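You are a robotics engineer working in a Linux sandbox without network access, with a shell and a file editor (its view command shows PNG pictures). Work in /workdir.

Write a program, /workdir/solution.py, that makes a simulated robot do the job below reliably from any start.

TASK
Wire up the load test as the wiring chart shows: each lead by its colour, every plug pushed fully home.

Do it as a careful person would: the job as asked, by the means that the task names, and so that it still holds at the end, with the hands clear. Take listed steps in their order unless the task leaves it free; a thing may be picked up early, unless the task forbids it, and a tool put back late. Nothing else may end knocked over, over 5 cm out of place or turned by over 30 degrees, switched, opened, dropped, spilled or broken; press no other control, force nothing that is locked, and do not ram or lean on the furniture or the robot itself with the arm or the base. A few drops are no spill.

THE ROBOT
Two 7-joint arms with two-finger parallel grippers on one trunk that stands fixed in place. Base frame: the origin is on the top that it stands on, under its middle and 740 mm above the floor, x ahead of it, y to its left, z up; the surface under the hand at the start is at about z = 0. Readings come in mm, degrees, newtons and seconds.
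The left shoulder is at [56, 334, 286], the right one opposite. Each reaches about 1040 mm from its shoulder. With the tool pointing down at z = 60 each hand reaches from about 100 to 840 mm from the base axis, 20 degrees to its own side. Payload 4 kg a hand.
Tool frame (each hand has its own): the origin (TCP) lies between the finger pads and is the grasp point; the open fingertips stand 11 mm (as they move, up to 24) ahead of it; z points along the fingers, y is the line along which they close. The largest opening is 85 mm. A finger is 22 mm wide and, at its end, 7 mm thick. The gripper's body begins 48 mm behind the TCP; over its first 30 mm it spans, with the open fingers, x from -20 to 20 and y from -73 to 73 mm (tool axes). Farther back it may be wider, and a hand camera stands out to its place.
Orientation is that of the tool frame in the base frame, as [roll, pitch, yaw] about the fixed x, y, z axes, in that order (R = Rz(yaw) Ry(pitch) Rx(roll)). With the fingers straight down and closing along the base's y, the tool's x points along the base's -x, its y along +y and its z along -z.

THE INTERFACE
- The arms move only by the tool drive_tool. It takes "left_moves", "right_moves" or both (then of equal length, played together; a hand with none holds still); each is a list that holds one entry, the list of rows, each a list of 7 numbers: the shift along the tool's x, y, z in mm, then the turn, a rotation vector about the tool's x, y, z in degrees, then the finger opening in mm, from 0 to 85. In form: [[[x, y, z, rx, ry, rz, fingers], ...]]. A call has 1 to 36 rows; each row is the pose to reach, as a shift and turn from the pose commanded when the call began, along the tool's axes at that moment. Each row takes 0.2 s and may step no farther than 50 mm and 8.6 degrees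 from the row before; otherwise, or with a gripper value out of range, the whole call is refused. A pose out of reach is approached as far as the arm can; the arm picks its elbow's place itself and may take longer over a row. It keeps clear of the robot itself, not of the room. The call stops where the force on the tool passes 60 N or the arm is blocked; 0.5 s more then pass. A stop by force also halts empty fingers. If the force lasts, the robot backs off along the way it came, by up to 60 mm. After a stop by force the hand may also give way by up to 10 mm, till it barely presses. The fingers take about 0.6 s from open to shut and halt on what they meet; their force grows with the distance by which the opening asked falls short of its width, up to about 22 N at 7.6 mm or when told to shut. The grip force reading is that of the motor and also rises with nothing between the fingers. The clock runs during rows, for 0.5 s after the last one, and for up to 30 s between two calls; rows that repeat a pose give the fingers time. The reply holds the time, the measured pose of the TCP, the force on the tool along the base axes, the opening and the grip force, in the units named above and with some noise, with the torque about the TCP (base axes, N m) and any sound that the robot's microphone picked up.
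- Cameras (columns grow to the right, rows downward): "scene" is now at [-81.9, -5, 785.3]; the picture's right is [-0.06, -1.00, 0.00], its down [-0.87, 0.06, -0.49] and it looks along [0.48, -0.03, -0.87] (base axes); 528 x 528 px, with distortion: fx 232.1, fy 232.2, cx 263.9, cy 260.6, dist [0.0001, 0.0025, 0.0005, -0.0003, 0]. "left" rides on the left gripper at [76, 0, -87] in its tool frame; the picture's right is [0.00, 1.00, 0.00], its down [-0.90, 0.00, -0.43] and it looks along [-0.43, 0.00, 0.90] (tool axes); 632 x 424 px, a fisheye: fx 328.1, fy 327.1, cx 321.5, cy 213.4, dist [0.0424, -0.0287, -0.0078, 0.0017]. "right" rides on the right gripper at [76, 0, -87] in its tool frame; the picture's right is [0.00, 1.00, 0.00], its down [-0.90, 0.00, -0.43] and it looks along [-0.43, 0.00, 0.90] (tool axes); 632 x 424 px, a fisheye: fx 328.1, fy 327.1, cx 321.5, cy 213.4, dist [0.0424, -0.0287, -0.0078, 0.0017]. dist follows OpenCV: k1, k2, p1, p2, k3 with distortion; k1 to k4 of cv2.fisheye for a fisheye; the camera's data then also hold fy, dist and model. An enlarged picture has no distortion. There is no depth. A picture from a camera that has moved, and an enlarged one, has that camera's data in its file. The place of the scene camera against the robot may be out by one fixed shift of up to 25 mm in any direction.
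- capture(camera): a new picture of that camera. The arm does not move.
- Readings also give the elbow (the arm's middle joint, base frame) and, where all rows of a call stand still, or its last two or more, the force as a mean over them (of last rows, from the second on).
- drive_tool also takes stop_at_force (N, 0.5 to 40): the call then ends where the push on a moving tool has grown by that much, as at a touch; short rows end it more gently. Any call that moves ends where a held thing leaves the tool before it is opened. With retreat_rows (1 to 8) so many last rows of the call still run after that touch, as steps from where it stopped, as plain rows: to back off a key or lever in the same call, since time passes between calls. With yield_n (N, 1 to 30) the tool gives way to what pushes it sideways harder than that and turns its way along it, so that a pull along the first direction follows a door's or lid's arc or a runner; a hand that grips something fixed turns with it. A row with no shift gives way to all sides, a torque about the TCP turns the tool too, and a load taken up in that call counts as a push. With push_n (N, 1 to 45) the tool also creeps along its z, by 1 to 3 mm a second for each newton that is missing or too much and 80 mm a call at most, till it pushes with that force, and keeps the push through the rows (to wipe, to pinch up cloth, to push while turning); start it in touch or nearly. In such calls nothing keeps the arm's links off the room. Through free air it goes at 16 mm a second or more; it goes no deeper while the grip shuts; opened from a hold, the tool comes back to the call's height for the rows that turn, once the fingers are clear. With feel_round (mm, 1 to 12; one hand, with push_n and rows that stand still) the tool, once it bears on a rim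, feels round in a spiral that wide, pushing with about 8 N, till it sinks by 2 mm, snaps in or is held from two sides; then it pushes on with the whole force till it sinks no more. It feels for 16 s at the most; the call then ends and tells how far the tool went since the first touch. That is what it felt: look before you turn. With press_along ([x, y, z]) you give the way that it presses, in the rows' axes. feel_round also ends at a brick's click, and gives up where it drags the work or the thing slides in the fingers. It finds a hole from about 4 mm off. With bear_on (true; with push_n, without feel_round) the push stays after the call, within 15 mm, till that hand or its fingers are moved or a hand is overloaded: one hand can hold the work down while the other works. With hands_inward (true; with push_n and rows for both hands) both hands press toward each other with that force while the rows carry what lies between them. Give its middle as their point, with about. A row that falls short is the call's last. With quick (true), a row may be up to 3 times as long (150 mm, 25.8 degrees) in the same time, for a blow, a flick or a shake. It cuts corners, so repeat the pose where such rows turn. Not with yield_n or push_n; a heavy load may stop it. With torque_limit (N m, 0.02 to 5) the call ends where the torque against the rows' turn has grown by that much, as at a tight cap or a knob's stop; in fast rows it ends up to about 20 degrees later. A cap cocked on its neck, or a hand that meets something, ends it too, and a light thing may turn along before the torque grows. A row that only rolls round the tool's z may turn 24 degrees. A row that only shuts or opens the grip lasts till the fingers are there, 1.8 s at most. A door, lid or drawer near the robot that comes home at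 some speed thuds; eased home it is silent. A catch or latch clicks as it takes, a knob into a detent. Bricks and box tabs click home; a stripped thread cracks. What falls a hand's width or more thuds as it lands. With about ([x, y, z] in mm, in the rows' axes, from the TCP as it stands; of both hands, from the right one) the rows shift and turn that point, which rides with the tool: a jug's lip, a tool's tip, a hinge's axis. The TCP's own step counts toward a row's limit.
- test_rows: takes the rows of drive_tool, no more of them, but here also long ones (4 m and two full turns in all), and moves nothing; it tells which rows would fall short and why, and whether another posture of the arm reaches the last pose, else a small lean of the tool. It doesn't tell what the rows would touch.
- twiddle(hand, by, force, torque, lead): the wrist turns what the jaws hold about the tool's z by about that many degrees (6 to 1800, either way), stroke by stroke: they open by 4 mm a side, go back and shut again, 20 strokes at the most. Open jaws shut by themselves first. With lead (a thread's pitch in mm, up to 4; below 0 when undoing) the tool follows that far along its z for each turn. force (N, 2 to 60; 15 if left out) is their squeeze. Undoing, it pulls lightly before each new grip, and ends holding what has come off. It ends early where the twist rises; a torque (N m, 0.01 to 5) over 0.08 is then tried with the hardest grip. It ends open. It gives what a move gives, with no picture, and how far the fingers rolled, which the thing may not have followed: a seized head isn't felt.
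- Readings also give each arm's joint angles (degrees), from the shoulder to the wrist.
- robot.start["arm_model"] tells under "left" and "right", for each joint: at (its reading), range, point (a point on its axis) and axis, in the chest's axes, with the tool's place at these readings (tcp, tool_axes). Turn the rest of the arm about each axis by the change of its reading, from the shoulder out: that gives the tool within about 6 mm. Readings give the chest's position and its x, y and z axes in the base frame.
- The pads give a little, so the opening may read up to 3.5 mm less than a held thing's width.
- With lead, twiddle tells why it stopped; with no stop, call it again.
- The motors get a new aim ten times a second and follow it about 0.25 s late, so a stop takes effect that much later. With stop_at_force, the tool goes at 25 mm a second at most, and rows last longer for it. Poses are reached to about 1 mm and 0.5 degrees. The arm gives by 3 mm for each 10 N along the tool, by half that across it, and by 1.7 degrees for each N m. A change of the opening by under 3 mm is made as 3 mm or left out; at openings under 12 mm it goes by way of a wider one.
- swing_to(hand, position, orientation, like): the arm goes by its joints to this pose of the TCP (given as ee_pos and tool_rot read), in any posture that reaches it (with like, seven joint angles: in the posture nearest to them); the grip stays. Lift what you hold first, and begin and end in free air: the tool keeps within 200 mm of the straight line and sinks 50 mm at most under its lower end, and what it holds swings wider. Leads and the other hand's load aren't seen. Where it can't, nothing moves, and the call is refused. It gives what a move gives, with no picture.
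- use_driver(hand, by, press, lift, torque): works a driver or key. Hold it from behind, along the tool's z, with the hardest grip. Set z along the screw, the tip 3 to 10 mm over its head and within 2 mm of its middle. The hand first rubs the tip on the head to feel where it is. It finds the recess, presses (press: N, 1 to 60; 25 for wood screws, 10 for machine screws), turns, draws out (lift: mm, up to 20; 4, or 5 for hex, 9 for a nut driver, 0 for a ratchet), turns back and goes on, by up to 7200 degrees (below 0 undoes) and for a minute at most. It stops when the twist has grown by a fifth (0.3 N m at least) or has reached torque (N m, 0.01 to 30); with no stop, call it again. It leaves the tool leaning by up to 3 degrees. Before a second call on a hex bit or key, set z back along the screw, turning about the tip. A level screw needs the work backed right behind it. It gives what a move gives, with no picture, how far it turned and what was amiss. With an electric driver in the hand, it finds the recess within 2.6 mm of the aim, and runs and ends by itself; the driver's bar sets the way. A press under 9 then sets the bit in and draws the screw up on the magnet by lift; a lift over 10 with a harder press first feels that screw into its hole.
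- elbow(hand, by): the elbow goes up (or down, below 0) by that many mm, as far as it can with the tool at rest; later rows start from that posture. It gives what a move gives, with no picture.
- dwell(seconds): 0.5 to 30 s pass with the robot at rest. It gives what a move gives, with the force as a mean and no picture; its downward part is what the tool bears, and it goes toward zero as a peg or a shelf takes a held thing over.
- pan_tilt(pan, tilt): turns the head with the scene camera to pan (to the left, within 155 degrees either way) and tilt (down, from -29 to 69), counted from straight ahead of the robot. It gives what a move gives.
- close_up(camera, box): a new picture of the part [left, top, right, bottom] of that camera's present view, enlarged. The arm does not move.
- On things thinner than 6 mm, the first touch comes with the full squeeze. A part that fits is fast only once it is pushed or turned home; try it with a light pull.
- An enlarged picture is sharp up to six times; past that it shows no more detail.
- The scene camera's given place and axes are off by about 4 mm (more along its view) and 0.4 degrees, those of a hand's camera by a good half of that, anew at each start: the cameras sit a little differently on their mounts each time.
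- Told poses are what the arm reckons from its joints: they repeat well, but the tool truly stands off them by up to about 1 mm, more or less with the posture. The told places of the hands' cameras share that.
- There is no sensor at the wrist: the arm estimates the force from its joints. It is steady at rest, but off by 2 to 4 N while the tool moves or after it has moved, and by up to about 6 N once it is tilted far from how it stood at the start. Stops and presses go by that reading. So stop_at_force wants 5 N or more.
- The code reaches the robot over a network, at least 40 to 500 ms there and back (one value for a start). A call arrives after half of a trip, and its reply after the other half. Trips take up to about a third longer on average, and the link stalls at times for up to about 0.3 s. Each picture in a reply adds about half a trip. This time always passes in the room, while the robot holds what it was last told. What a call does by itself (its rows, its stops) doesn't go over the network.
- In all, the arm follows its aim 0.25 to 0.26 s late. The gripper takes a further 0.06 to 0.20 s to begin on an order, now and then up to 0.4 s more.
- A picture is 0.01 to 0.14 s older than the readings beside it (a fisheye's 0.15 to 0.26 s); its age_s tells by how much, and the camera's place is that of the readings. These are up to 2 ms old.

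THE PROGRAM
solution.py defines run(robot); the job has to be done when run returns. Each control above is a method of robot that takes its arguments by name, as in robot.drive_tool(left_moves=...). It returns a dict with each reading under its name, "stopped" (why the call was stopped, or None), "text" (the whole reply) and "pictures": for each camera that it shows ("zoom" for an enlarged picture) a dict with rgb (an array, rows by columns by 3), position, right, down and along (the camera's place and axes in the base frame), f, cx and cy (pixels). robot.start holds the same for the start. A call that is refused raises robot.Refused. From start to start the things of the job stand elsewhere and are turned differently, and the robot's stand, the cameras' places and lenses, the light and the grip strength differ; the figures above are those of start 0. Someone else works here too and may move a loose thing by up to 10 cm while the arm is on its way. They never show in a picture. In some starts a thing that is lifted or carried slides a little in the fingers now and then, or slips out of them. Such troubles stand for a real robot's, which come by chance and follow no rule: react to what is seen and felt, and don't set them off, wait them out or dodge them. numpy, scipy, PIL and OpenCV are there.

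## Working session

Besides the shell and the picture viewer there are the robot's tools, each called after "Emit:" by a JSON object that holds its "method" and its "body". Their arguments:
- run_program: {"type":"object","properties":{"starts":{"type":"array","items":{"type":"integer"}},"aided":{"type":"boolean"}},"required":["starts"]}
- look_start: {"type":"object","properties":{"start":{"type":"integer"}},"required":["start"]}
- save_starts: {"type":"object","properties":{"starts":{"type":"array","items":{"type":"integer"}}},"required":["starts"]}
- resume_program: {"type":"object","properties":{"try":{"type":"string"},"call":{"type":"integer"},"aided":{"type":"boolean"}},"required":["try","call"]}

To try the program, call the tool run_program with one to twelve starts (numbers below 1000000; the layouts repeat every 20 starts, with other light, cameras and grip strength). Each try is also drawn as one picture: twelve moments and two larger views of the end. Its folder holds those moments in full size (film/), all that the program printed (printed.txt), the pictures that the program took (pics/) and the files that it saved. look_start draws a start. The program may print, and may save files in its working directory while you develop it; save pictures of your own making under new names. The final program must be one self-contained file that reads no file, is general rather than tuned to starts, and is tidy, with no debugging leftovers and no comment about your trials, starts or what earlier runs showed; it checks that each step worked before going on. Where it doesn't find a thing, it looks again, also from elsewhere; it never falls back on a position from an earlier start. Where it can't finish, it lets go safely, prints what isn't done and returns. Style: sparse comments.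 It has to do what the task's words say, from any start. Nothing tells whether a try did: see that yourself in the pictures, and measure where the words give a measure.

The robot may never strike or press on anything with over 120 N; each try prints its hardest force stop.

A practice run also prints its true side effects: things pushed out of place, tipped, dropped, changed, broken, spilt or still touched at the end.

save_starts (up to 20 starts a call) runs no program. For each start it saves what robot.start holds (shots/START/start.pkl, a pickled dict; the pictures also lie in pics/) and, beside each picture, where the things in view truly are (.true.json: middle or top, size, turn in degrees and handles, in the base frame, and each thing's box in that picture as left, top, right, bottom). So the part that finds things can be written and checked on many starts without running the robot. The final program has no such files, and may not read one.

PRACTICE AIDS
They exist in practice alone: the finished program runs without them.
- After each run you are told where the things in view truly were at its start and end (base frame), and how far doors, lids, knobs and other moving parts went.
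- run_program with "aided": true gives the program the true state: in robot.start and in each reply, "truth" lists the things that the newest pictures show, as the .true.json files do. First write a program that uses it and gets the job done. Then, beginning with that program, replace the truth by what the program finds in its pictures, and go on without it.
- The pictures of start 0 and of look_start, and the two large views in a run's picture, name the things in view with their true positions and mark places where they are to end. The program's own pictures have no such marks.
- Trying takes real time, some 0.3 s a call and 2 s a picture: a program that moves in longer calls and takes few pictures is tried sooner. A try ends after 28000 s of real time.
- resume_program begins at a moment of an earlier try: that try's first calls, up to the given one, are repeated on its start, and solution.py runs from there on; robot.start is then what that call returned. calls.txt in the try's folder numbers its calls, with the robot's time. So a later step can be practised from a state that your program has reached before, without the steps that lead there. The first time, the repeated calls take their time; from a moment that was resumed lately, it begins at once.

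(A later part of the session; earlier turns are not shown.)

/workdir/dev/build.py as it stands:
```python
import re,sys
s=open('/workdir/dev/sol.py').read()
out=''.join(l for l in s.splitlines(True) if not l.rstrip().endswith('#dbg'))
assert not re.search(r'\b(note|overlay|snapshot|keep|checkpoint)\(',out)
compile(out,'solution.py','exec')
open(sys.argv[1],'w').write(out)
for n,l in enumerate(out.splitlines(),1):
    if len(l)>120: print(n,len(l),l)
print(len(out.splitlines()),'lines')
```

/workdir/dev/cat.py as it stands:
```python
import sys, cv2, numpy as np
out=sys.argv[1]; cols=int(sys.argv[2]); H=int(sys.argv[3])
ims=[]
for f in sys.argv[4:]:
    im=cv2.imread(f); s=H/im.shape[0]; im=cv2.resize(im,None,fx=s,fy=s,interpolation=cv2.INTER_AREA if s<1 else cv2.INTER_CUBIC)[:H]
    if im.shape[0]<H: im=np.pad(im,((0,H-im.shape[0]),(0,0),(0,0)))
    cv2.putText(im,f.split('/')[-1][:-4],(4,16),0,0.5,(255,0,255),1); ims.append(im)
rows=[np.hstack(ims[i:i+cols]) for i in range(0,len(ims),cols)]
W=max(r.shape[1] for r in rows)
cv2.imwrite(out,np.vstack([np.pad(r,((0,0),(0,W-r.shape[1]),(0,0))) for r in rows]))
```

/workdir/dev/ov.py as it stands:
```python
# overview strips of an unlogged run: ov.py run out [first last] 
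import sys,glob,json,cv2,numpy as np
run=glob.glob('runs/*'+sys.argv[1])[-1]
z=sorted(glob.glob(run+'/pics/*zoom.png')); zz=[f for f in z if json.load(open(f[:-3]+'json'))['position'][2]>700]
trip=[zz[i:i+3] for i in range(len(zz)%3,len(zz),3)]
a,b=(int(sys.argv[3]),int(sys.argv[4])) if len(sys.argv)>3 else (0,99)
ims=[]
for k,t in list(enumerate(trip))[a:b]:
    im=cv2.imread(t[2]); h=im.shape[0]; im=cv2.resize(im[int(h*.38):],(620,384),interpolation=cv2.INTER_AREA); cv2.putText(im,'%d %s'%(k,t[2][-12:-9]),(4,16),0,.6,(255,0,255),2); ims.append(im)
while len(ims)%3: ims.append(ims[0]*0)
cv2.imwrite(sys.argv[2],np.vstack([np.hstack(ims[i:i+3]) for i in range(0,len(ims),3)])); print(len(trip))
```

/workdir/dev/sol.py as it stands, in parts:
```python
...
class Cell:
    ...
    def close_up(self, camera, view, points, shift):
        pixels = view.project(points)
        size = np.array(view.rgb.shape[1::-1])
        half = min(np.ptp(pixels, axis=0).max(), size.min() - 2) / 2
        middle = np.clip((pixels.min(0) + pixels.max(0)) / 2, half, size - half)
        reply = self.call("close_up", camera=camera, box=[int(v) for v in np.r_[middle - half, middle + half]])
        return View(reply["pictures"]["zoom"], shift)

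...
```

Emit:
{"method": "resume_program", "body": {"try": "029_start209", "call": 373, "aided": true}}

```text
start 209: the program ran to its end; ended at 927 s after 1 calls; force stops 0; side effects: none; picture: runs/030_start209/film.png
truly, at the start (base frame, mm): red test lead middle [251.0, 77.0, 2.0]; red plug middle [256.0, 292.0, 6.0], turned 74.0 degrees; red plug middle [245.0, -138.0, 6.0], turned 48.0 degrees; black test lead middle [147.0, 28.0, 2.0]; black plug middle [143.0, 242.0, 6.0], turned -159.0 degrees; black plug middle [152.0, -187.0, 6.0], turned 44.0 degrees; yellow test lead middle [136.0, 50.0, 3.0]; yellow plug middle [184.0, 257.0, 6.0], turned 154.0 degrees; yellow plug middle [107.0, -157.0, 6.0], turned -146.0 degrees; green test lead middle [271.0, -68.0, 2.0]; green plug middle [273.0, 147.0, 6.0], turned 49.0 degrees; green plug middle [269.0, -283.0, 6.0], turned 90.0 degrees; blue test lead middle [189.0, -79.0, 2.0]; blue plug middle [191.0, 136.0, 6.0], turned 161.0 degrees; blue plug middle [186.0, -294.0, 6.0], turned 33.0 degrees; dummy load middle [354.0, -288.0, 55.0], turned -87.0 degrees
truly, at the end (base frame, mm): red test lead middle [196.0, 185.0, 16.0]; red plug middle [308.0, 259.0, 36.0], turned -80.0 degrees; red plug middle [308.0, 125.0, 36.0], turned -90.0 degrees; black test lead middle [198.0, 144.0, 16.0]; black plug middle [308.0, 211.0, 36.0], turned 6.0 degrees; black plug middle [308.0, 83.0, 36.0], turned -98.0 degrees; yellow test lead middle [196.0, -36.0, 18.0]; yellow plug middle [308.0, 23.0, 36.0], turned -90.0 degrees; yellow plug middle [308.0, -103.0, 36.0], turned 91.0 degrees; green test lead middle [195.0, -211.0, 14.0]; green plug middle [308.0, -151.0, 36.0], turned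 44.0 degrees; green plug middle [306.0, -264.0, 36.0], turned 92.0 degrees; blue test lead middle [227.0, -168.0, 13.0]; blue plug middle [307.0, -312.0, 36.0], turned 70.0 degrees; blue plug middle [308.0, -19.0, 36.0], turned 100.0 degrees
{'name': 'red plug', 'centre': [308.0, 259.0, 36.0], 'yaw': -80.0, 'tilt': 90}
{'name': 'red plug', 'centre': [308.0, 125.0, 36.0], 'yaw': -90.0, 'tilt': 90}
{'name': 'black plug', 'centre': [308.0, 211.0, 36.0], 'yaw': 6.0, 'tilt': 91}
{'name': 'black plug', 'centre': [308.0, 83.0, 36.0], 'yaw': -98.0, 'tilt': 90}
{'name': 'yellow plug', 'centre': [308.0, 23.0, 36.0], 'yaw': -90.0, 'tilt': 90}
{'name': 'yellow plug', 'centre': [308.0, -103.0, 36.0], 'yaw': 91.0, 'tilt': 90}
{'name': 'green plug', 'centre': [308.0, -151.0, 36.0], 'yaw': 44.0, 'tilt': 90}
{'name': 'green plug', 'centre': [306.0, -264.0, 36.0], 'yaw': 92.0, 'tilt': 90}
{'name': 'blue plug', 'centre': [307.0, -312.0, 36.0], 'yaw': 70.0, 'tilt': 90}
{'name': 'blue plug', 'centre': [308.0, -19.0, 36.0], 'yaw': 100.0, 'tilt': 90}
```

```bash
cd /workdir; cat > solution.py <<'E'
def run(robot):
    robot.swing_to(hand="right",position=[386,-288,165],orientation=[180,0,180])
    robot.close_up(camera="right",box=[246,10,396,130])
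    robot.swing_to(hand="right",position=[386,-127,165],orientation=[180,0,180])
    robot.close_up(camera="right",box=[246,10,396,130])
E
```

```text
(no output)
```

Emit:
{"method": "resume_program", "body": {"try": "029_start209", "call": 373, "aided": true}}

```text
start 209: the program ran to its end; ended at 933 s after 4 calls; force stops 0; side effects: none; picture: runs/031_start209/film.png
truly, at the start (base frame, mm): red test lead middle [251.0, 77.0, 2.0]; red plug middle [256.0, 292.0, 6.0], turned 74.0 degrees; red plug middle [245.0, -138.0, 6.0], turned 48.0 degrees; black test lead middle [147.0, 28.0, 2.0]; black plug middle [143.0, 242.0, 6.0], turned -159.0 degrees; black plug middle [152.0, -187.0, 6.0], turned 44.0 degrees; yellow test lead middle [136.0, 50.0, 3.0]; yellow plug middle [184.0, 257.0, 6.0], turned 154.0 degrees; yellow plug middle [107.0, -157.0, 6.0], turned -146.0 degrees; green test lead middle [271.0, -68.0, 2.0]; green plug middle [273.0, 147.0, 6.0], turned 49.0 degrees; green plug middle [269.0, -283.0, 6.0], turned 90.0 degrees; blue test lead middle [189.0, -79.0, 2.0]; blue plug middle [191.0, 136.0, 6.0], turned 161.0 degrees; blue plug middle [186.0, -294.0, 6.0], turned 33.0 degrees; dummy load middle [354.0, -288.0, 55.0], turned -87.0 degrees
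truly, at the end (base frame, mm): red test lead middle [196.0, 185.0, 16.0]; red plug middle [308.0, 259.0, 36.0], turned -80.0 degrees; red plug middle [308.0, 125.0, 36.0], turned -90.0 degrees; black test lead middle [198.0, 144.0, 16.0]; black plug middle [308.0, 211.0, 36.0], turned 6.0 degrees; black plug middle [308.0, 83.0, 36.0], turned -98.0 degrees; yellow test lead middle [196.0, -36.0, 18.0]; yellow plug middle [308.0, 23.0, 36.0], turned -90.0 degrees; yellow plug middle [308.0, -103.0, 36.0], turned 91.0 degrees; green test lead middle [195.0, -211.0, 14.0]; green plug middle [308.0, -151.0, 36.0], turned 44.0 degrees; green plug middle [306.0, -264.0, 36.0], turned 92.0 degrees; blue test lead middle [227.0, -168.0, 13.0]; blue plug middle [307.0, -312.0, 36.0], turned 70.0 degrees; blue plug middle [308.0, -19.0, 36.0], turned 100.0 degrees; bench ammeter middle [374.0, -127.0, 50.0], turned -90.0 degrees
```

```bash
cd /workdir; cp dev/final_v7.py solution.py; python3 dev/cat.py /tmp/c.jpg 2 700 $(ls runs/031_start209/pics/*zoom.png | tail -2)
```

```text
(no output)
```

View /tmp/c.jpg

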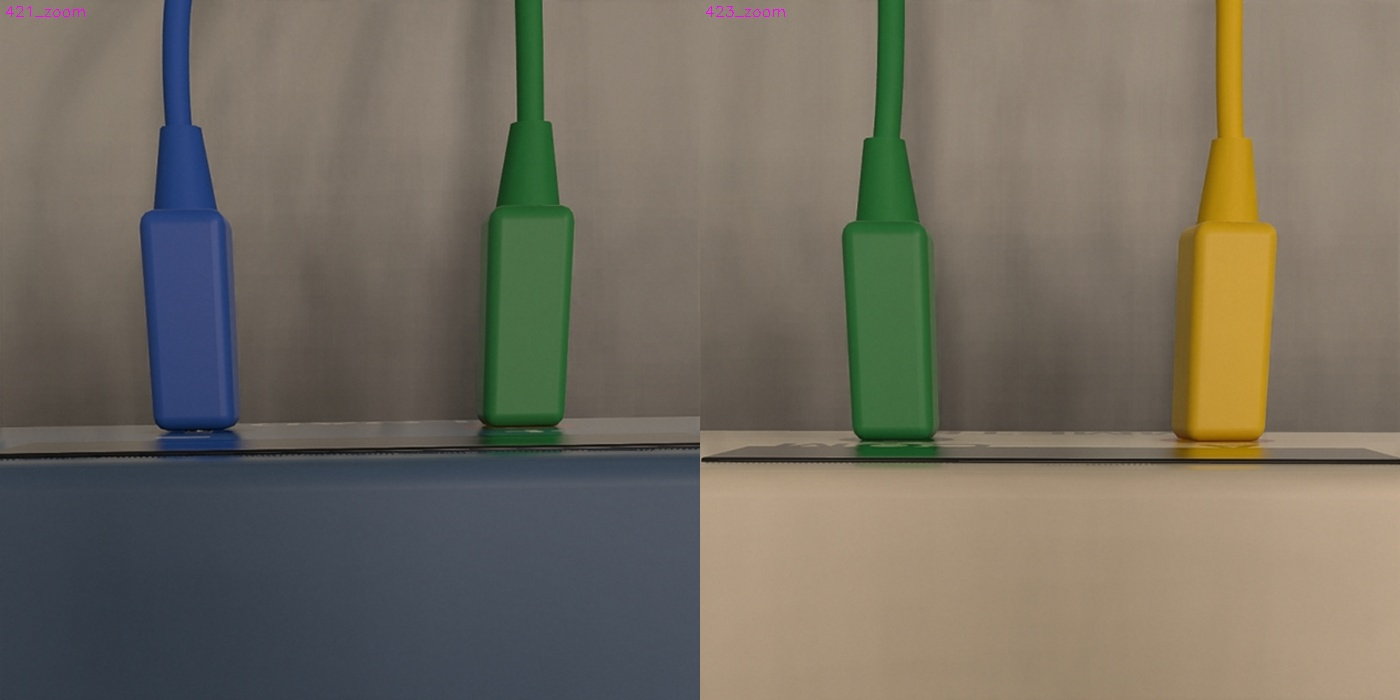

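```bash
cd /workdir; cp dev/sol.py dev/sol_v8.py; python3 dev/build.py /workdir/solution.py; python3 dev/lint.py solution.py | grep -v "undefined top"; cp solution.py dev/final_v8.py; diff dev/final_v7.py solution.py; grep -nE "dbg|note\(|open\(|pickle|truth" solution.py; awk 'length>120' solution.py | wc -l
```

```text
1417 lines
646a647,649
>     def strip(self, plug, back, front):
>         return grid(plug.at, flat(plug.heading), np.arange(back, front), flat(plug.heading + 90), np.arange(-3, 4))
> 
648,651c651,659
<         """Whether another cord runs across this part of the plug's axis."""
<         strip = grid(plug.at, flat(plug.heading), np.arange(back, front), flat(plug.heading + 90), np.arange(-3, 4))
<         others = [self.table.maps[colour] for colour in colours if colour != plug.colour]
<         return sum((self.table.under(image, strip) > .5).sum() for image in others) > 11
---
>         """Whether a cord runs across this part of the plug's axis. Its own one counts only ahead of its body."""
>         strips = [self.strip(plug, max(back, BODY + 5) if each == plug.colour else back, front) for each in colours]
>         return sum((self.table.under(self.table.maps[each], strip) > .5).sum()
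>                    for each, strip in zip(colours, strips)) > 11
> 
>     def headway(self, plug):
>         """How far the plug can be slid ahead before its pin would pass under a hanging cord."""
>         hanging = self.table.under(self.soft, self.strip(plug, TIP + 5, TIP + 5 + SLIDE)).max(1) > SKIM + SIDE
>         return int(np.argmax(np.r_[hanging, True]))
692c700
< PATIENCE = 30
---
> PATIENCE = 40
987,988c995,997
<             ahead = ground.way_out(arm.side, plug, grip, range(10, SLIDE + 1, 10))
<             cost, slides = cost + 1 + (SLIDE - ahead) / 15, [0, ahead]
---
>             room = ground.way_out(arm.side, plug, grip, range(10, SLIDE + 1, 10))
>             ahead = min(room, ground.headway(plug))
>             cost, slides = cost + 1 + (SLIDE - room) / 15 + (room - ahead) / 50, [0, ahead]
1094c1103,1104
<         spots = [(len(self.failed_grips(plug)) / 2, 0, plug) for plug in plugs]
---
>         spots = [(len(self.failed_grips(plug)) / 2 + 2 * ground.crossed(plug, ground.fixed, -50, BODY), 0, plug)
>                  for plug in plugs]
0
```

Emit:
{"method": "run_program", "body": {"starts": [240,243,245,247,249,250,253,254,255,257,258,259]}}

```text
start 240: the program ran to its end; ended at 815 s after 311 calls; force stops 0; side effects: none; picture: runs/032_start240/film.png
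truly, at the start (base frame, mm): red test lead middle [301.0, 82.0, 3.0]; red plug middle [312.0, 297.0, 6.0], turned 144.0 degrees; red plug middle [299.0, -133.0, 6.0], turned -93.0 degrees; black test lead middle [175.0, 86.0, 3.0]; black plug middle [143.0, 297.0, 6.0], turned -158.0 degrees; black plug middle [229.0, -122.0, 6.0], turned -49.0 degrees; yellow test lead middle [161.0, -71.0, 2.0]; yellow plug middle [119.0, 139.0, 6.0], turned -148.0 degrees; yellow plug middle [207.0, -279.0, 6.0], turned -84.0 degrees; green test lead middle [310.0, 12.0, 2.0]; green plug middle [326.0, 226.0, 6.0], turned 62.0 degrees; green plug middle [292.0, -201.0, 6.0], turned -161.0 degrees; blue test lead middle [207.0, 27.0, 3.0]; blue plug middle [264.0, 233.0, 6.0], turned 45.0 degrees; blue plug middle [143.0, -178.0, 6.0], turned -108.0 degrees; bench supply middle [423.0, 285.0, 58.0], turned -90.0 degrees
truly, at the end (base frame, mm): red test lead middle [287.0, 168.0, 30.0]; red plug middle [351.0, 301.0, 36.0], turned -82.0 degrees; red plug middle [357.0, 174.0, 36.0], turned -90.0 degrees; black test lead middle [253.0, 156.0, 17.0]; black plug middle [358.0, 132.0, 36.0], turned -62.0 degrees; black plug middle [355.0, 253.0, 36.0], turned -91.0 degrees; yellow test lead middle [245.0, 11.0, 17.0]; yellow plug middle [358.0, -53.0, 36.0], turned 32.0 degrees; yellow plug middle [358.0, 72.0, 36.0], turned -164.0 degrees; green test lead middle [245.0, -158.0, 16.0]; green plug middle [358.0, -101.0, 36.0], turned -128.0 degrees; green plug middle [358.0, -211.0, 36.0], turned 20.0 degrees; blue test lead middle [274.0, -124.0, 18.0]; blue plug middle [357.0, -258.0, 36.0], turned -90.0 degrees; blue plug middle [358.0, 30.0, 36.0], turned 90.0 degrees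; bench supply middle [419.0, 282.0, 58.0], turned -86.0 degrees
All ten plugs are home.

start 243: the program ran to its end; ended at 658 s after 261 calls; force stops 0; side effects: none; picture: runs/032_start243/film.png
truly, at the start (base frame, mm): red test lead middle [260.0, 103.0, 2.0]; red plug middle [250.0, 318.0, 6.0], turned 78.0 degrees; red plug middle [270.0, -112.0, 6.0], turned 54.0 degrees; black test lead middle [197.0, 101.0, 2.0]; black plug middle [180.0, 315.0, 6.0], turned 129.0 degrees; black plug middle [213.0, -114.0, 6.0], turned 78.0 degrees; yellow test lead middle [172.0, 7.0, 2.0]; yellow plug middle [157.0, 222.0, 6.0], turned 144.0 degrees; yellow plug middle [188.0, -207.0, 6.0], turned 122.0 degrees; green test lead middle [315.0, 8.0, 2.0]; green plug middle [305.0, 223.0, 6.0], turned 75.0 degrees; green plug middle [327.0, -206.0, 6.0], turned 94.0 degrees; blue test lead middle [290.0, -70.0, 2.0]; blue plug middle [299.0, 145.0, 6.0], turned 93.0 degrees; blue plug middle [301.0, -285.0, 6.0], turned 73.0 degrees; dummy load middle [423.0, -235.0, 55.0], turned -90.0 degrees
truly, at the end (base frame, mm): red test lead middle [247.0, 235.0, 15.0]; red plug middle [358.0, 175.0, 36.0], turned 90.0 degrees; red plug middle [357.0, 310.0, 36.0], turned 109.0 degrees; black test lead middle [244.0, 194.0, 18.0]; black plug middle [358.0, 133.0, 36.0], turned 90.0 degrees; black plug middle [357.0, 262.0, 36.0], turned 115.0 degrees; yellow test lead middle [248.0, 26.0, 15.0]; yellow plug middle [358.0, -53.0, 36.0], turned 90.0 degrees; yellow plug middle [358.0, 73.0, 36.0], turned -166.0 degrees; green test lead middle [245.0, -158.0, 15.0]; green plug middle [358.0, -101.0, 36.0], turned 38.0 degrees; green plug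 middle [357.0, -211.0, 36.0], turned -124.0 degrees; blue test lead middle [274.0, -112.0, 18.0]; blue plug middle [358.0, -259.0, 36.0], turned 76.0 degrees; blue plug middle [358.0, 31.0, 36.0], turned 125.0 degrees; bench supply middle [423.0, 285.0, 58.0], turned -90.0 degrees
All ten plugs are home.

start 245: the program ran to its end; ended at 921 s after 357 calls; force stops 1, the hardest at 202 N; side effects: none; picture: runs/032_start245/film.png
truly, at the start (base frame, mm): red test lead middle [260.0, 137.0, 2.0]; red plug middle [240.0, 351.0, 6.0], turned 79.0 degrees; red plug middle [280.0, -77.0, 6.0], turned 54.0 degrees; black test lead middle [195.0, 97.0, 3.0]; black plug middle [205.0, 308.0, 6.0], turned 176.0 degrees; black plug middle [171.0, -110.0, 6.0], turned -100.0 degrees; yellow test lead middle [193.0, -89.0, 2.0]; yellow plug middle [168.0, 124.0, 6.0], turned 114.0 degrees; yellow plug middle [215.0, -302.0, 6.0], turned 127.0 degrees; green test lead middle [314.0, 59.0, 2.0]; green plug middle [312.0, 274.0, 6.0], turned 51.0 degrees; green plug middle [318.0, -156.0, 6.0], turned 91.0 degrees; blue test lead middle [207.0, -26.0, 3.0]; blue plug middle [248.0, 184.0, 6.0], turned 167.0 degrees; blue plug middle [168.0, -237.0, 6.0], turned 31.0 degrees; bench supply middle [423.0, 285.0, 58.0], turned -90.0 degrees
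truly, at the end (base frame, mm): red test lead middle [253.0, 222.0, 17.0]; red plug middle [358.0, 175.0, 36.0], turned 89.0 degrees; red plug middle [358.0, 309.0, 36.0], turned -102.0 degrees; black test lead middle [251.0, 203.0, 19.0]; black plug middle [358.0, 261.0, 36.0], turned -107.0 degrees; black plug middle [358.0, 133.0, 36.0], turned 68.0 degrees; yellow test lead middle [249.0, 35.0, 24.0]; yellow plug middle [358.0, -53.0, 36.0], turned 92.0 degrees; yellow plug middle [357.0, 73.0, 36.0], turned 107.0 degrees; green test lead middle [247.0, -169.0, 17.0]; green plug middle [357.0, -211.0, 36.0], turned 61.0 degrees; green plug middle [358.0, -101.0, 36.0], turned -149.0 degrees; blue test lead middle [276.0, -118.0, 19.0]; blue plug middle [357.0, 31.0, 36.0], turned -20.0 degrees; blue plug middle [357.0, -259.0, 36.0], turned -107.0 degrees; bench supply middle [424.0, 285.0, 58.0], turned -90.0 degrees
All ten plugs are home.

start 247: the program ran to its end; ended at 778 s after 284 calls; force stops 0; side effects: none; picture: runs/032_start247/film.png
truly, at the start (base frame, mm): red test lead middle [286.0, 23.0, 2.0]; red plug middle [274.0, 237.0, 6.0], turned 79.0 degrees; red plug middle [298.0, -192.0, 6.0], turned 52.0 degrees; black test lead middle [175.0, -21.0, 2.0]; black plug middle [143.0, 191.0, 6.0], turned 114.0 degrees; black plug middle [206.0, -234.0, 6.0], turned 73.0 degrees; yellow test lead middle [237.0, -210.0, 4.0]; yellow plug middle [198.0, -9.0, 6.0], turned -99.0 degrees; yellow plug middle [296.0, -410.0, 6.0], turned 3.0 degrees; green test lead middle [327.0, -118.0, 2.0]; green plug middle [315.0, 96.0, 6.0], turned 53.0 degrees; green plug middle [340.0, -333.0, 6.0], turned 93.0 degrees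; blue test lead middle [244.0, -140.0, 2.0]; blue plug middle [252.0, 75.0, 6.0], turned 106.0 degrees; blue plug middle [234.0, -355.0, 6.0], turned 60.0 degrees; dummy load middle [423.0, -335.0, 55.0], turned -90.0 degrees
truly, at the end (base frame, mm): red test lead middle [246.0, 140.0, 15.0]; red plug middle [358.0, 210.0, 36.0], turned -81.0 degrees; red plug middle [358.0, 75.0, 36.0], turned -155.0 degrees; black test lead middle [247.0, 105.0, 17.0]; black plug middle [357.0, 162.0, 36.0], turned 89.0 degrees; black plug middle [358.0, 33.0, 36.0], turned -150.0 degrees; yellow test lead middle [246.0, -87.0, 16.0]; yellow plug middle [358.0, -154.0, 36.0], turned 90.0 degrees; yellow plug middle [358.0, -27.0, 36.0], turned 105.0 degrees; green test lead middle [246.0, -245.0, 15.0]; green plug middle [358.0, -202.0, 36.0], turned 81.0 degrees; green plug middle [358.0, -311.0, 36.0], turned -96.0 degrees; blue test lead middle [273.0, -214.0, 23.0]; blue plug middle [358.0, -69.0, 36.0], turned -85.0 degrees; blue plug middle [358.0, -359.0, 36.0], turned 93.0 degrees; dummy load middle [424.0, -335.0, 55.0], turned -90.0 degrees
All ten plugs are home.

start 249: the program ran to its end; ended at 846 s after 315 calls; force stops 0; side effects: none; picture: runs/032_start249/film.png
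truly, at the start (base frame, mm): red test lead middle [251.0, 77.0, 2.0]; red plug middle [256.0, 292.0, 6.0], turned 74.0 degrees; red plug middle [245.0, -138.0, 6.0], turned 48.0 degrees; black test lead middle [147.0, 28.0, 2.0]; black plug middle [143.0, 242.0, 6.0], turned -159.0 degrees; black plug middle [152.0, -187.0, 6.0], turned 44.0 degrees; yellow test lead middle [136.0, 50.0, 3.0]; yellow plug middle [184.0, 257.0, 6.0], turned 154.0 degrees; yellow plug middle [107.0, -157.0, 6.0], turned -146.0 degrees; green test lead middle [271.0, -68.0, 2.0]; green plug middle [273.0, 147.0, 6.0], turned 49.0 degrees; green plug middle [269.0, -283.0, 6.0], turned 90.0 degrees; blue test lead middle [189.0, -79.0, 2.0]; blue plug middle [191.0, 136.0, 6.0], turned 161.0 degrees; blue plug middle [186.0, -294.0, 6.0], turned 33.0 degrees; dummy load middle [354.0, -288.0, 55.0], turned -87.0 degrees
truly, at the end (base frame, mm): red test lead middle [196.0, 186.0, 14.0]; red plug middle [308.0, 259.0, 36.0], turned -49.0 degrees; red plug middle [308.0, 125.0, 36.0], turned -110.0 degrees; black test lead middle [199.0, 147.0, 16.0]; black plug middle [308.0, 211.0, 36.0], turned 62.0 degrees; black plug middle [308.0, 83.0, 36.0], turned 152.0 degrees; yellow test lead middle [195.0, -41.0, 16.0]; yellow plug middle [308.0, 23.0, 36.0], turned 129.0 degrees; yellow plug middle [308.0, -103.0, 36.0], turned 90.0 degrees; green test lead middle [195.0, -212.0, 16.0]; green plug middle [308.0, -151.0, 36.0], turned -8.0 degrees; green plug middle [307.0, -264.0, 36.0], turned 93.0 degrees; blue test lead middle [226.0, -163.0, 14.0]; blue plug middle [307.0, -312.0, 36.0], turned 60.0 degrees; blue plug middle [308.0, -19.0, 36.0], turned 117.0 degrees
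All ten plugs are home.

start 250: the program ran to its end; ended at 675 s after 277 calls; force stops 0; side effects: none; picture: runs/032_start250/film.png
truly, at the start (base frame, mm): red test lead middle [287.0, 81.0, 2.0]; red plug middle [303.0, 295.0, 6.0], turned 71.0 degrees; red plug middle [272.0, -133.0, 6.0], turned 45.0 degrees; black test lead middle [214.0, 83.0, 2.0]; black plug middle [261.0, 293.0, 6.0], turned 104.0 degrees; black plug middle [167.0, -127.0, 6.0], turned 65.0 degrees; yellow test lead middle [156.0, -19.0, 2.0]; yellow plug middle [173.0, 195.0, 6.0], turned 136.0 degrees; yellow plug middle [139.0, -233.0, 6.0], turned 114.0 degrees; green test lead middle [324.0, -45.0, 2.0]; green plug middle [318.0, 169.0, 6.0], turned 52.0 degrees; green plug middle [331.0, -260.0, 6.0], turned 92.0 degrees; blue test lead middle [235.0, -19.0, 2.0]; blue plug middle [257.0, 194.0, 6.0], turned 78.0 degrees; blue plug middle [230.0, -234.0, 6.0], turned 68.0 degrees; bench supply middle [423.0, 285.0, 58.0], turned -90.0 degrees
truly, at the end (base frame, mm): red test lead middle [249.0, 226.0, 15.0]; red plug middle [357.0, 310.0, 36.0], turned -15.0 degrees; red plug middle [358.0, 175.0, 36.0], turned -97.0 degrees; black test lead middle [250.0, 216.0, 18.0]; black plug middle [357.0, 262.0, 36.0], turned 3.0 degrees; black plug middle [358.0, 133.0, 36.0], turned -90.0 degrees; yellow test lead middle [246.0, 20.0, 17.0]; yellow plug middle [358.0, 73.0, 36.0], turned -48.0 degrees; yellow plug middle [358.0, -53.0, 36.0], turned -90.0 degrees; green test lead middle [245.0, -163.0, 18.0]; green plug middle [357.0, -212.0, 36.0], turned 52.0 degrees; green plug middle [358.0, -101.0, 36.0], turned 90.0 degrees; blue test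 lead middle [274.0, -111.0, 16.0]; blue plug middle [358.0, -260.0, 36.0], turned 90.0 degrees; blue plug middle [358.0, 31.0, 36.0], turned -116.0 degrees; bench supply middle [424.0, 285.0, 58.0], turned -90.0 degrees
All ten plugs are home.

start 253: the program ran to its end; ended at 684 s after 278 calls; force stops 0; side effects: none; picture: runs/032_start253/film.png
truly, at the start (base frame, mm): red test lead middle [272.0, 154.0, 2.0]; red plug middle [265.0, 369.0, 6.0], turned 77.0 degrees; red plug middle [279.0, -61.0, 6.0], turned 51.0 degrees; black test lead middle [222.0, 147.0, 2.0]; black plug middle [222.0, 362.0, 6.0], turned 125.0 degrees; black plug middle [221.0, -68.0, 6.0], turned 74.0 degrees; yellow test lead middle [147.0, 78.0, 2.0]; yellow plug middle [182.0, 290.0, 6.0], turned 130.0 degrees; yellow plug middle [113.0, -134.0, 6.0], turned 108.0 degrees; green test lead middle [313.0, 69.0, 2.0]; green plug middle [315.0, 283.0, 6.0], turned 49.0 degrees; green plug middle [311.0, -147.0, 6.0], turned 89.0 degrees; blue test lead middle [257.0, 43.0, 2.0]; blue plug middle [258.0, 259.0, 6.0], turned 113.0 degrees; blue plug middle [255.0, -171.0, 6.0], turned 53.0 degrees; bench supply middle [408.0, 335.0, 58.0], turned -89.0 degrees
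truly, at the end (base frame, mm): red test lead middle [247.0, 285.0, 15.0]; red plug middle [358.0, 225.0, 36.0], turned -42.0 degrees; red plug middle [358.0, 360.0, 36.0], turned -92.0 degrees; black test lead middle [245.0, 246.0, 17.0]; black plug middle [358.0, 183.0, 36.0], turned 87.0 degrees; black plug middle [358.0, 312.0, 36.0], turned -172.0 degrees; yellow test lead middle [246.0, 58.0, 15.0]; yellow plug middle [358.0, 123.0, 36.0], turned -93.0 degrees; yellow plug middle [358.0, -3.0, 36.0], turned -169.0 degrees; green test lead middle [247.0, -100.0, 15.0]; green plug middle [358.0, -168.0, 36.0], turned 37.0 degrees; green plug middle [358.0, -51.0, 36.0], turned 104.0 degrees; blue test lead middle [277.0, -67.0, 15.0]; blue plug middle [358.0, -216.0, 36.0], turned 89.0 degrees; blue plug middle [358.0, 81.0, 36.0], turned 94.0 degrees; bench supply middle [424.0, 336.0, 58.0], turned -90.0 degrees
All ten plugs are home.

start 254: the program ran to its end; ended at 671 s after 281 calls; force stops 0; side effects: none; picture: runs/032_start254/film.png
truly, at the start (base frame, mm): red test lead middle [292.0, -21.0, 3.0]; red plug middle [316.0, 192.0, 6.0], turned 127.0 degrees; red plug middle [255.0, -233.0, 6.0], turned -103.0 degrees; black test lead middle [178.0, -2.0, 2.0]; black plug middle [183.0, 212.0, 6.0], turned 149.0 degrees; black plug middle [173.0, -217.0, 6.0], turned 57.0 degrees; yellow test lead middle [181.0, -127.0, 3.0]; yellow plug middle [161.0, 86.0, 6.0], turned 147.0 degrees; yellow plug middle [200.0, -341.0, 6.0], turned -5.0 degrees; green test lead middle [336.0, -134.0, 2.0]; green plug middle [339.0, 80.0, 6.0], turned 49.0 degrees; green plug middle [334.0, -350.0, 6.0], turned 89.0 degrees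; blue test lead middle [274.0, -196.0, 2.0]; blue plug middle [256.0, 16.0, 6.0], turned -129.0 degrees; blue plug middle [296.0, -409.0, 6.0], turned -132.0 degrees; dummy load middle [423.0, -335.0, 55.0], turned -90.0 degrees
truly, at the end (base frame, mm): red test lead middle [247.0, 132.0, 16.0]; red plug middle [358.0, 75.0, 36.0], turned 88.0 degrees; red plug middle [358.0, 210.0, 36.0], turned 90.0 degrees; black test lead middle [245.0, 93.0, 16.0]; black plug middle [358.0, 33.0, 36.0], turned -174.0 degrees; black plug middle [357.0, 162.0, 36.0], turned -60.0 degrees; yellow test lead middle [246.0, -87.0, 16.0]; yellow plug middle [358.0, -27.0, 36.0], turned -87.0 degrees; yellow plug middle [357.0, -154.0, 36.0], turned -148.0 degrees; green test lead middle [245.0, -253.0, 14.0]; green plug middle [358.0, -201.0, 36.0], turned -24.0 degrees; green plug middle [357.0, -312.0, 36.0], turned -97.0 degrees; blue test lead middle [273.0, -212.0, 20.0]; blue plug middle [358.0, -360.0, 36.0], turned 90.0 degrees; blue plug middle [358.0, -69.0, 36.0], turned 100.0 degrees; dummy load middle [424.0, -335.0, 55.0], turned -90.0 degrees
All ten plugs are home.

start 255: the program ran to its end; ended at 755 s after 290 calls; force stops 0; side effects: none; picture: runs/032_start255/film.png
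truly, at the start (base frame, mm): red test lead middle [242.0, 121.0, 2.0]; red plug middle [255.0, 335.0, 6.0], turned 72.0 degrees; red plug middle [230.0, -94.0, 6.0], turned 46.0 degrees; black test lead middle [186.0, 157.0, 2.0]; black plug middle [207.0, 371.0, 6.0], turned 109.0 degrees; black plug middle [164.0, -57.0, 6.0], turned 69.0 degrees; yellow test lead middle [141.0, -48.0, 3.0]; yellow plug middle [96.0, 162.0, 6.0], turned -76.0 degrees; yellow plug middle [179.0, -260.0, 6.0], turned 131.0 degrees; green test lead middle [252.0, 37.0, 2.0]; green plug middle [263.0, 251.0, 6.0], turned 47.0 degrees; green plug middle [241.0, -178.0, 6.0], turned 87.0 degrees; blue test lead middle [123.0, 140.0, 2.0]; blue plug middle [162.0, 351.0, 6.0], turned -88.0 degrees; blue plug middle [83.0, -71.0, 6.0], turned -59.0 degrees; bench ammeter middle [373.0, -27.0, 50.0], turned -90.0 degrees
truly, at the end (base frame, mm): red test lead middle [198.0, 294.0, 24.0]; red plug middle [308.0, 225.0, 36.0], turned -76.0 degrees; red plug middle [308.0, 359.0, 36.0], turned -90.0 degrees; black test lead middle [196.0, 241.0, 16.0]; black plug middle [308.0, 183.0, 36.0], turned -67.0 degrees; black plug middle [307.0, 311.0, 36.0], turned -92.0 degrees; yellow test lead middle [197.0, 68.0, 15.0]; yellow plug middle [308.0, -3.0, 36.0], turned 90.0 degrees; yellow plug middle [308.0, 123.0, 36.0], turned -91.0 degrees; green test lead middle [196.0, -110.0, 15.0]; green plug middle [308.0, -51.0, 36.0], turned 51.0 degrees; green plug middle [308.0, -161.0, 36.0], turned 91.0 degrees; blue test lead middle [225.0, -63.0, 27.0]; blue plug middle [308.0, -209.0, 36.0], turned -90.0 degrees; blue plug middle [308.0, 81.0, 36.0], turned 45.0 degrees; bench supply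 middle [374.0, 335.0, 58.0], turned -90.0 degrees
All ten plugs are home.

start 257: the program ran to its end; ended at 817 s after 348 calls; force stops 0; side effects: none; picture: runs/032_start257/film.png
truly, at the start (base frame, mm): red test lead middle [253.0, 11.0, 2.0]; red plug middle [251.0, 226.0, 6.0], turned 76.0 degrees; red plug middle [253.0, -204.0, 6.0], turned 49.0 degrees; black test lead middle [166.0, 17.0, 3.0]; black plug middle [155.0, 232.0, 6.0], turned 133.0 degrees; black plug middle [177.0, -197.0, 6.0], turned -72.0 degrees; yellow test lead middle [71.0, 47.0, 2.0]; yellow plug middle [9.0, 253.0, 6.0], turned 157.0 degrees; yellow plug middle [133.0, -159.0, 6.0], turned 134.0 degrees; green test lead middle [269.0, -115.0, 2.0]; green plug middle [278.0, 100.0, 6.0], turned 47.0 degrees; green plug middle [260.0, -330.0, 6.0], turned 88.0 degrees; blue test lead middle [173.0, -93.0, 2.0]; blue plug middle [197.0, 119.0, 6.0], turned 177.0 degrees; blue plug middle [135.0, -303.0, 6.0], turned 21.0 degrees; bench supply middle [373.0, 235.0, 58.0], turned -90.0 degrees
truly, at the end (base frame, mm): red test lead middle [195.0, 183.0, 22.0]; red plug middle [307.0, 259.0, 36.0], turned -84.0 degrees; red plug middle [307.0, 135.0, 36.0], turned -106.0 degrees; black test lead middle [228.0, 144.0, 43.0]; black plug middle [307.0, 93.0, 36.0], turned 79.0 degrees; black plug middle [308.0, 211.0, 36.0], turned 90.0 degrees; yellow test lead middle [196.0, -26.0, 18.0]; yellow plug middle [308.0, -103.0, 36.0], turned 111.0 degrees; yellow plug middle [308.0, 33.0, 36.0], turned 95.0 degrees; green test lead middle [197.0, -195.0, 14.0]; green plug middle [308.0, -151.0, 36.0], turned 74.0 degrees; green plug middle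 [307.0, -262.0, 36.0], turned 91.0 degrees; blue test lead middle [226.0, -159.0, 23.0]; blue plug middle [308.0, -310.0, 36.0], turned -67.0 degrees; blue plug middle [308.0, -9.0, 36.0], turned -170.0 degrees
All ten plugs are home.

start 258: the program ran to its end; ended at 736 s after 296 calls; force stops 0; side effects: none; picture: runs/032_start258/film.png
truly, at the start (base frame, mm): red test lead middle [330.0, 64.0, 2.0]; red plug middle [331.0, 271.0, 6.0], turned 154.0 degrees; red plug middle [292.0, -145.0, 6.0], turned 70.0 degrees; black test lead middle [180.0, 88.0, 2.0]; black plug middle [158.0, 302.0, 6.0], turned 107.0 degrees; black plug middle [206.0, -125.0, 6.0], turned 89.0 degrees; yellow test lead middle [135.0, 28.0, 2.0]; yellow plug middle [106.0, 241.0, 6.0], turned 147.0 degrees; yellow plug middle [164.0, -185.0, 6.0], turned 125.0 degrees; green test lead middle [338.0, -31.0, 3.0]; green plug middle [298.0, 175.0, 6.0], turned -44.0 degrees; green plug middle [335.0, -245.0, 6.0], turned 116.0 degrees; blue test lead middle [202.0, 14.0, 2.0]; blue plug middle [173.0, 227.0, 6.0], turned 148.0 degrees; blue plug middle [231.0, -199.0, 6.0], turned 39.0 degrees; bench supply middle [423.0, 285.0, 58.0], turned -90.0 degrees
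truly, at the end (base frame, mm): red test lead middle [246.0, 239.0, 15.0]; red plug middle [358.0, 175.0, 36.0], turned 70.0 degrees; red plug middle [358.0, 310.0, 36.0], turned 179.0 degrees; black test lead middle [245.0, 203.0, 18.0]; black plug middle [358.0, 133.0, 36.0], turned 90.0 degrees; black plug middle [357.0, 262.0, 36.0], turned 24.0 degrees; yellow test lead middle [246.0, 16.0, 17.0]; yellow plug middle [358.0, 73.0, 36.0], turned -94.0 degrees; yellow plug middle [358.0, -53.0, 36.0], turned -90.0 degrees; green test lead middle [245.0, -152.0, 17.0]; green plug middle [358.0, -211.0, 36.0], turned 48.0 degrees; green plug middle [358.0, -101.0, 36.0], turned 90.0 degrees; blue test lead middle [274.0, -115.0, 14.0]; blue plug middle [358.0, -259.0, 36.0], turned 74.0 degrees; blue plug middle [358.0, 31.0, 36.0], turned 143.0 degrees; bench supply middle [424.0, 285.0, 58.0], turned -90.0 degrees
All ten plugs are home.

start 259: the program ran to its end; ended at 722 s after 282 calls; force stops 0; side effects: none; picture: runs/032_start259/film.png
truly, at the start (base frame, mm): red test lead middle [285.0, 2.0, 2.0]; red plug middle [277.0, 217.0, 6.0], turned 77.0 degrees; red plug middle [293.0, -213.0, 6.0], turned 51.0 degrees; black test lead middle [337.0, -30.0, 2.0]; black plug middle [334.0, 184.0, 6.0], turned 131.0 degrees; black plug middle [339.0, -246.0, 6.0], turned 48.0 degrees; yellow test lead middle [156.0, -160.0, 2.0]; yellow plug middle [180.0, 54.0, 6.0], turned 132.0 degrees; yellow plug middle [134.0, -374.0, 6.0], turned 109.0 degrees; green test lead middle [327.0, -123.0, 2.0]; green plug middle [322.0, 92.0, 6.0], turned 25.0 degrees; green plug middle [334.0, -338.0, 6.0], turned 116.0 degrees; blue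 test lead middle [218.0, -70.0, 2.0]; blue plug middle [189.0, 144.0, 6.0], turned 121.0 degrees; blue plug middle [245.0, -283.0, 6.0], turned 62.0 degrees; dummy load middle [423.0, -335.0, 55.0], turned -90.0 degrees
truly, at the end (base frame, mm): red test lead middle [249.0, 155.0, 15.0]; red plug middle [358.0, 209.0, 36.0], turned -126.0 degrees; red plug middle [358.0, 75.0, 36.0], turned -90.0 degrees; black test lead middle [247.0, 103.0, 17.0]; black plug middle [358.0, 161.0, 36.0], turned 89.0 degrees; black plug middle [358.0, 33.0, 36.0], turned 136.0 degrees; yellow test lead middle [246.0, -87.0, 16.0]; yellow plug middle [358.0, -153.0, 36.0], turned 55.0 degrees; yellow plug middle [358.0, -27.0, 36.0], turned 135.0 degrees; green test lead middle [245.0, -257.0, 16.0]; green plug middle [358.0, -311.0, 36.0], turned 104.0 degrees; green plug middle [358.0, -201.0, 36.0], turned -118.0 degrees; blue test lead middle [274.0, -213.0, 15.0]; blue plug middle [358.0, -359.0, 36.0], turned 90.0 degrees; blue plug middle [358.0, -69.0, 36.0], turned 102.0 degrees; dummy load middle [424.0, -335.0, 55.0], turned -90.0 degrees
All ten plugs are home.
```

```bash
cd /workdir; cat runs/032_start245/printed.txt; awk '{d=$2-p; p=$2; printf "%s:%s%.1f ", $1, substr($4,1,1), d; if ($4=="swing_to") printf "\n"}' runs/032_start245/calls.txt; grep -v -E "^[0-9]+ [0-9.]+ s [a-z_]+$" runs/032_start245/calls.txt; python3 dev/ov.py 032_start245 /tmp/a.jpg 0 21
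```

```text
All ten plugs are home.
1:d1.4 2:s3.0 
3:d1.9 4:c0.1 5:d1.5 6:d1.1 7:s2.1 
8:d1.8 9:c0.1 10:d1.4 11:p1.1 12:c0.1 13:s0.8 
14:s0.8 
15:c0.1 16:c0.2 17:s9.1 
18:c0.1 19:s3.5 
20:s5.5 
21:c0.1 22:s2.6 
23:c3.5 24:c1.4 25:c0.2 26:c0.1 27:s17.4 
28:d1.3 29:c0.1 30:d1.5 31:d2.0 32:d1.2 33:c0.1 34:d21.2 35:d4.5 36:d4.0 37:c0.1 38:d1.8 39:c0.1 40:d1.3 41:d1.0 42:d3.7 43:d3.6 44:d1.3 45:d2.6 46:s3.7 
47:c0.1 48:c0.1 49:c0.2 50:s12.4 
51:d1.4 52:c0.1 53:d1.4 54:d2.0 55:d1.1 56:d2.0 57:c0.1 58:d4.5 59:d3.4 60:c0.1 61:d1.8 62:c0.1 63:d1.3 64:d1.0 65:d4.0 66:d3.5 67:d1.3 68:d2.2 69:s4.0 
70:c0.1 71:c0.1 72:c0.2 73:s10.1 
74:d1.4 75:c0.0 76:d1.6 77:d1.7 78:d1.4 79:d1.8 80:c0.0 81:d22.5 82:d4.1 83:d4.0 84:c0.1 85:d1.7 86:c0.1 87:d1.3 88:d1.0 89:d3.5 90:d3.0 91:d1.2 92:d1.7 93:s2.7 
94:c0.1 95:c0.1 96:c0.1 97:s14.3 
98:d1.4 99:c0.1 100:d1.4 101:d2.1 102:d0.9 103:d2.0 104:s7.2 
105:c0.1 106:c0.1 107:c0.1 108:s21.9 
109:d1.8 110:d2.0 111:d1.2 112:d10.7 113:d1.1 114:d2.0 115:s11.5 
116:c0.1 117:c0.1 118:c0.2 119:s13.1 
120:d1.3 121:c0.1 122:d1.5 123:d2.0 124:d1.4 125:c0.1 126:d3.5 127:d2.3 128:c0.1 129:d1.9 130:c0.0 131:d1.4 132:d1.0 133:d3.5 134:d3.0 135:d1.2 136:d1.8 137:s3.1 
138:c0.1 139:c0.1 140:c0.1 141:s14.5 
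142:d1.3 143:c0.1 144:d1.5 145:d2.0 146:d1.0 147:d2.6 148:d1.4 149:d1.5 150:s7.6 
151:c0.1 152:c0.1 153:c0.1 154:s19.8 
155:d1.4 156:c0.1 157:d1.4 158:d2.0 159:d1.4 160:c0.1 161:d12.1 162:d10.6 163:d3.8 164:d3.8 165:c0.1 166:d1.6 167:c0.1 168:d1.3 169:d1.0 170:d3.3 171:d3.4 172:d1.1 173:d2.4 174:s4.3 
175:c0.1 176:c0.1 177:c0.1 178:s9.9 
179:d1.3 180:c0.1 181:d1.4 182:d2.0 183:d1.2 184:c0.0 185:d3.6 186:d3.5 187:c0.1 188:d1.8 189:c0.1 190:d1.3 191:d1.0 192:d3.4 193:d2.9 194:d1.1 195:d1.8 196:s2.8 
197:c0.1 198:c0.2 199:c0.1 200:s10.8 
201:d1.4 202:c0.1 203:d1.5 204:d1.8 205:d1.2 206:d1.8 207:c0.0 208:d22.6 209:d3.9 210:d4.0 211:c0.1 212:d1.5 213:c0.1 214:d1.3 215:d1.0 216:d3.6 217:d3.2 218:d1.2 219:d2.1 220:s4.6 
221:c0.0 222:c0.2 223:c0.1 224:s16.0 
225:d1.3 226:c0.1 227:d1.3 228:d1.6 229:s8.8 
230:c0.0 231:c0.1 232:c0.2 233:s14.3 
234:d1.8 235:d1.8 236:d1.3 237:d14.2 238:d1.4 239:d2.2 240:s7.4 
241:c0.1 242:c0.1 243:c0.1 244:s13.8 
245:d1.4 246:c0.0 247:d1.6 248:d1.9 249:d1.4 250:c0.1 251:d3.5 252:d4.0 253:c0.0 254:d1.6 255:c0.1 256:d1.3 257:d1.0 258:d3.6 259:d3.3 260:d1.1 261:d1.8 262:s3.5 
263:c0.1 264:c0.1 265:c0.1 266:s12.2 
267:d1.8 268:d1.8 269:d1.2 270:d17.3 271:d1.2 272:d2.4 273:s11.2 
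274:c0.1 275:c0.1 276:c0.1 277:s8.9 
278:d1.4 279:c0.1 280:d1.6 281:d1.7 282:d1.4 283:c0.1 284:d9.6 285:d3.0 286:d1.8 287:d1.3 288:d2.0 289:s5.0 
290:c0.0 291:c0.2 292:c0.1 293:s6.4 
294:d2.4 295:d0.7 296:d1.0 297:s4.5 
298:c0.1 299:c0.1 300:c0.1 301:s8.4 
302:d1.4 303:c0.0 304:d1.6 305:d1.6 306:s4.9 
307:c0.1 308:c0.1 309:c0.1 310:s7.3 
311:d1.3 312:c0.1 313:d1.5 314:d1.7 315:d1.4 316:d2.3 317:c0.1 318:d12.5 319:d11.6 320:d3.9 321:d4.0 322:c0.1 323:d1.6 324:c0.1 325:d1.3 326:d1.0 327:d3.8 328:d3.0 329:d1.6 330:d2.4 331:s3.5 
332:c0.1 333:c0.1 334:c0.1 335:s10.0 
336:d1.4 337:c0.1 338:d1.6 339:d1.8 340:d1.2 341:c0.0 342:d3.5 343:d4.6 344:c0.1 345:d1.5 346:c0.0 347:d1.4 348:d1.0 349:d4.0 350:d3.1 351:d1.2 352:d1.7 353:s3.6 
354:c0.1 355:c0.1 356:c0.2 21
```

View /tmp/a.jpg

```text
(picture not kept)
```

```bash
cd /workdir; cat > solution.py <<'E'
import numpy as np
def show(tag,r,h):
    print(tag,r["clock"],r[h+"_ee_pos"],r[h+"_tool_rot"],"F",r[h+"_wrist_force"],"gap",r[h+"_finger_gap"],r.get("stopped"))
def run(robot):
    s=robot.start; h="left" if s["left_ee_pos"][2]<s["right_ee_pos"][2] else "right"
    print(s["text"]); show("start",s,h)
    robot.close_up(camera=h,box=[240,170,400,330])
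    g=s[h+"_finger_gap"]
    r=robot.drive_tool(**{h+"_moves":[[[0]*6+[o] for o in (max(g,12)+6,)*2+(0,0)]]}); print(r["text"]); show("reshut",r,h)
    robot.close_up(camera=h,box=[200,130,440,370])
E
```

```text
(no output)
```

Emit:
{"method": "resume_program", "body": {"try": "032_start245", "call": 146, "aided": true}}

```text
start 245: the program ran to its end; ended at 377 s after 3 calls; force stops 1, the hardest at 202 N; side effects: none; picture: runs/033_start245/film.png
truly, at the start (base frame, mm): red test lead middle [260.0, 137.0, 2.0]; red plug middle [240.0, 351.0, 6.0], turned 79.0 degrees; red plug middle [280.0, -77.0, 6.0], turned 54.0 degrees; black test lead middle [195.0, 97.0, 3.0]; black plug middle [205.0, 308.0, 6.0], turned 176.0 degrees; black plug middle [171.0, -110.0, 6.0], turned -100.0 degrees; yellow test lead middle [193.0, -89.0, 2.0]; yellow plug middle [168.0, 124.0, 6.0], turned 114.0 degrees; yellow plug middle [215.0, -302.0, 6.0], turned 127.0 degrees; green test lead middle [314.0, 59.0, 2.0]; green plug middle [312.0, 274.0, 6.0], turned 51.0 degrees; green plug middle [318.0, -156.0, 6.0], turned 91.0 degrees; blue test lead middle [207.0, -26.0, 3.0]; blue plug middle [248.0, 184.0, 6.0], turned 167.0 degrees; blue plug middle [168.0, -237.0, 6.0], turned 31.0 degrees; bench supply middle [423.0, 285.0, 58.0], turned -90.0 degrees
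truly, at the end (base frame, mm): red test lead middle [250.0, 220.0, 18.0]; red plug middle [358.0, 175.0, 36.0], turned 90.0 degrees; red plug middle [358.0, 310.0, 36.0], turned -108.0 degrees; black test lead middle [238.0, 68.0, 4.0]; black plug middle [215.0, 273.0, 6.0], turned 172.0 degrees; black plug middle [342.0, -114.0, 6.0], turned 29.0 degrees; yellow test lead middle [247.0, 15.0, 15.0]; yellow plug middle [358.0, -53.0, 36.0], turned -13.0 degrees; yellow plug middle [358.0, 73.0, 36.0], turned 168.0 degrees; green test lead middle [327.0, 59.0, 2.0]; green plug middle [312.0, 272.0, 6.0], turned 41.0 degrees; green plug middle [362.0, -151.0, 6.0], turned 170.0 degrees; blue test lead middle [256.0, -36.0, 3.0]; blue plug middle [240.0, 170.0, 6.0], turned 159.0 degrees; blue plug middle [173.0, -224.0, 6.0], turned 15.0 degrees; bench ammeter middle [424.0, -77.0, 50.0], turned -90.0 degrees
clock: 375.1
left_ee_pos: [421.7, 394.3, 491.4]
left_tool_rot: [180.0, 29.9, -155.1]
left_wrist_force: [-1.6, -0.5, 0.2]
left_mean force: [-0.64, -1.64, 0.11]
left_torque: [0.18, 0.18, -0.17]
left_finger_gap: 24.0
left_grip_force: 0.1
left_joint angles: [15.1, -12.5, 10.6, 90.8, 16.9, 75.3, 150.4]
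left_elbow: [-25.0, 359.0, 697.1]
right_ee_pos: [199.4, -55.2, 62.1]
right_tool_rot: [175.9, 4.2, 93.7]
right_wrist_force: [-1.8, -1.6, -3.5]
right_mean force: [0.86, -0.96, 4.46]
right_torque: [0.37, -0.31, -0.15]
right_finger_gap: 29.3
right_grip_force: 0.1
right_joint angles: [59.0, 28.3, -12.2, 129.1, 24.8, 27.6, 1.4]
right_elbow: [166.9, -163.0, 656.7]
right joints allow a turn about the tool's z of: [260.0, -220.0]
chest position: [0.3, -0.0, 285.9]
chest axes: [[1.0, 0.0, -0.0001], [0.0, 1.0, 0.0], [0.0001, 0.0, 1.0]]
head pan, tilt: [0.0, 62.0]
heard: thud
stops so far: 1, the hardest at 202 N
stopped in row 1 (right hand): the force on the tool passed its limit at 202 N (the readings are from after the stop); the commanded pose is now the measured one
start 375.1 [199.4, -55.2, 62.1] [175.9, 4.2, 93.7] F [-1.8, -1.6, -3.5] gap 29.3 stopped in row 1 (right hand): the force on the tool passed its limit at 202 N (the readings are from after the stop); the commanded pose is now the measured one
clock: 377.2
left_ee_pos: [421.5, 394.2, 491.6]
left_tool_rot: [180.0, 30.0, -155.1]
left_wrist_force: [-0.6, 0.7, 0.6]
left_mean force: [-0.55, 0.67, 0.54]
left_torque: [-0.04, 0.32, -0.23]
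left_finger_gap: 24.0
left_grip_force: 0.1
left_joint angles: [15.1, -12.5, 10.6, 90.8, 16.9, 75.3, 150.4]
left_elbow: [-25.0, 359.0, 697.1]
right_ee_pos: [213.8, -30.2, 86.3]
right_tool_rot: [173.1, -0.4, 94.4]
right_wrist_force: [-2.8, -0.9, -1.0]
right_mean force: [-2.4, -0.76, -1.07]
right_torque: [0.24, -0.33, -0.14]
right_finger_gap: 0.0
right_grip_force: 19.4
right_joint angles: [58.3, 24.5, -12.6, 127.8, 25.4, 27.2, 2.2]
right_elbow: [155.9, -185.1, 669.0]
right joints allow a turn about the tool's z of: [260.0, -220.0]
chest position: [0.2, -0.0, 285.9]
chest axes: [[1.0, 0.0, 0.0], [0.0, 1.0, 0.0], [0.0, 0.0, 1.0]]
head pan, tilt: [0.0, 62.0]
stops so far: 1, the hardest at 202 N
reshut 377.2 [213.8, -30.2, 86.3] [173.1, -0.4, 94.4] F [-2.8, -0.9, -1.0] gap 0.0 None
```

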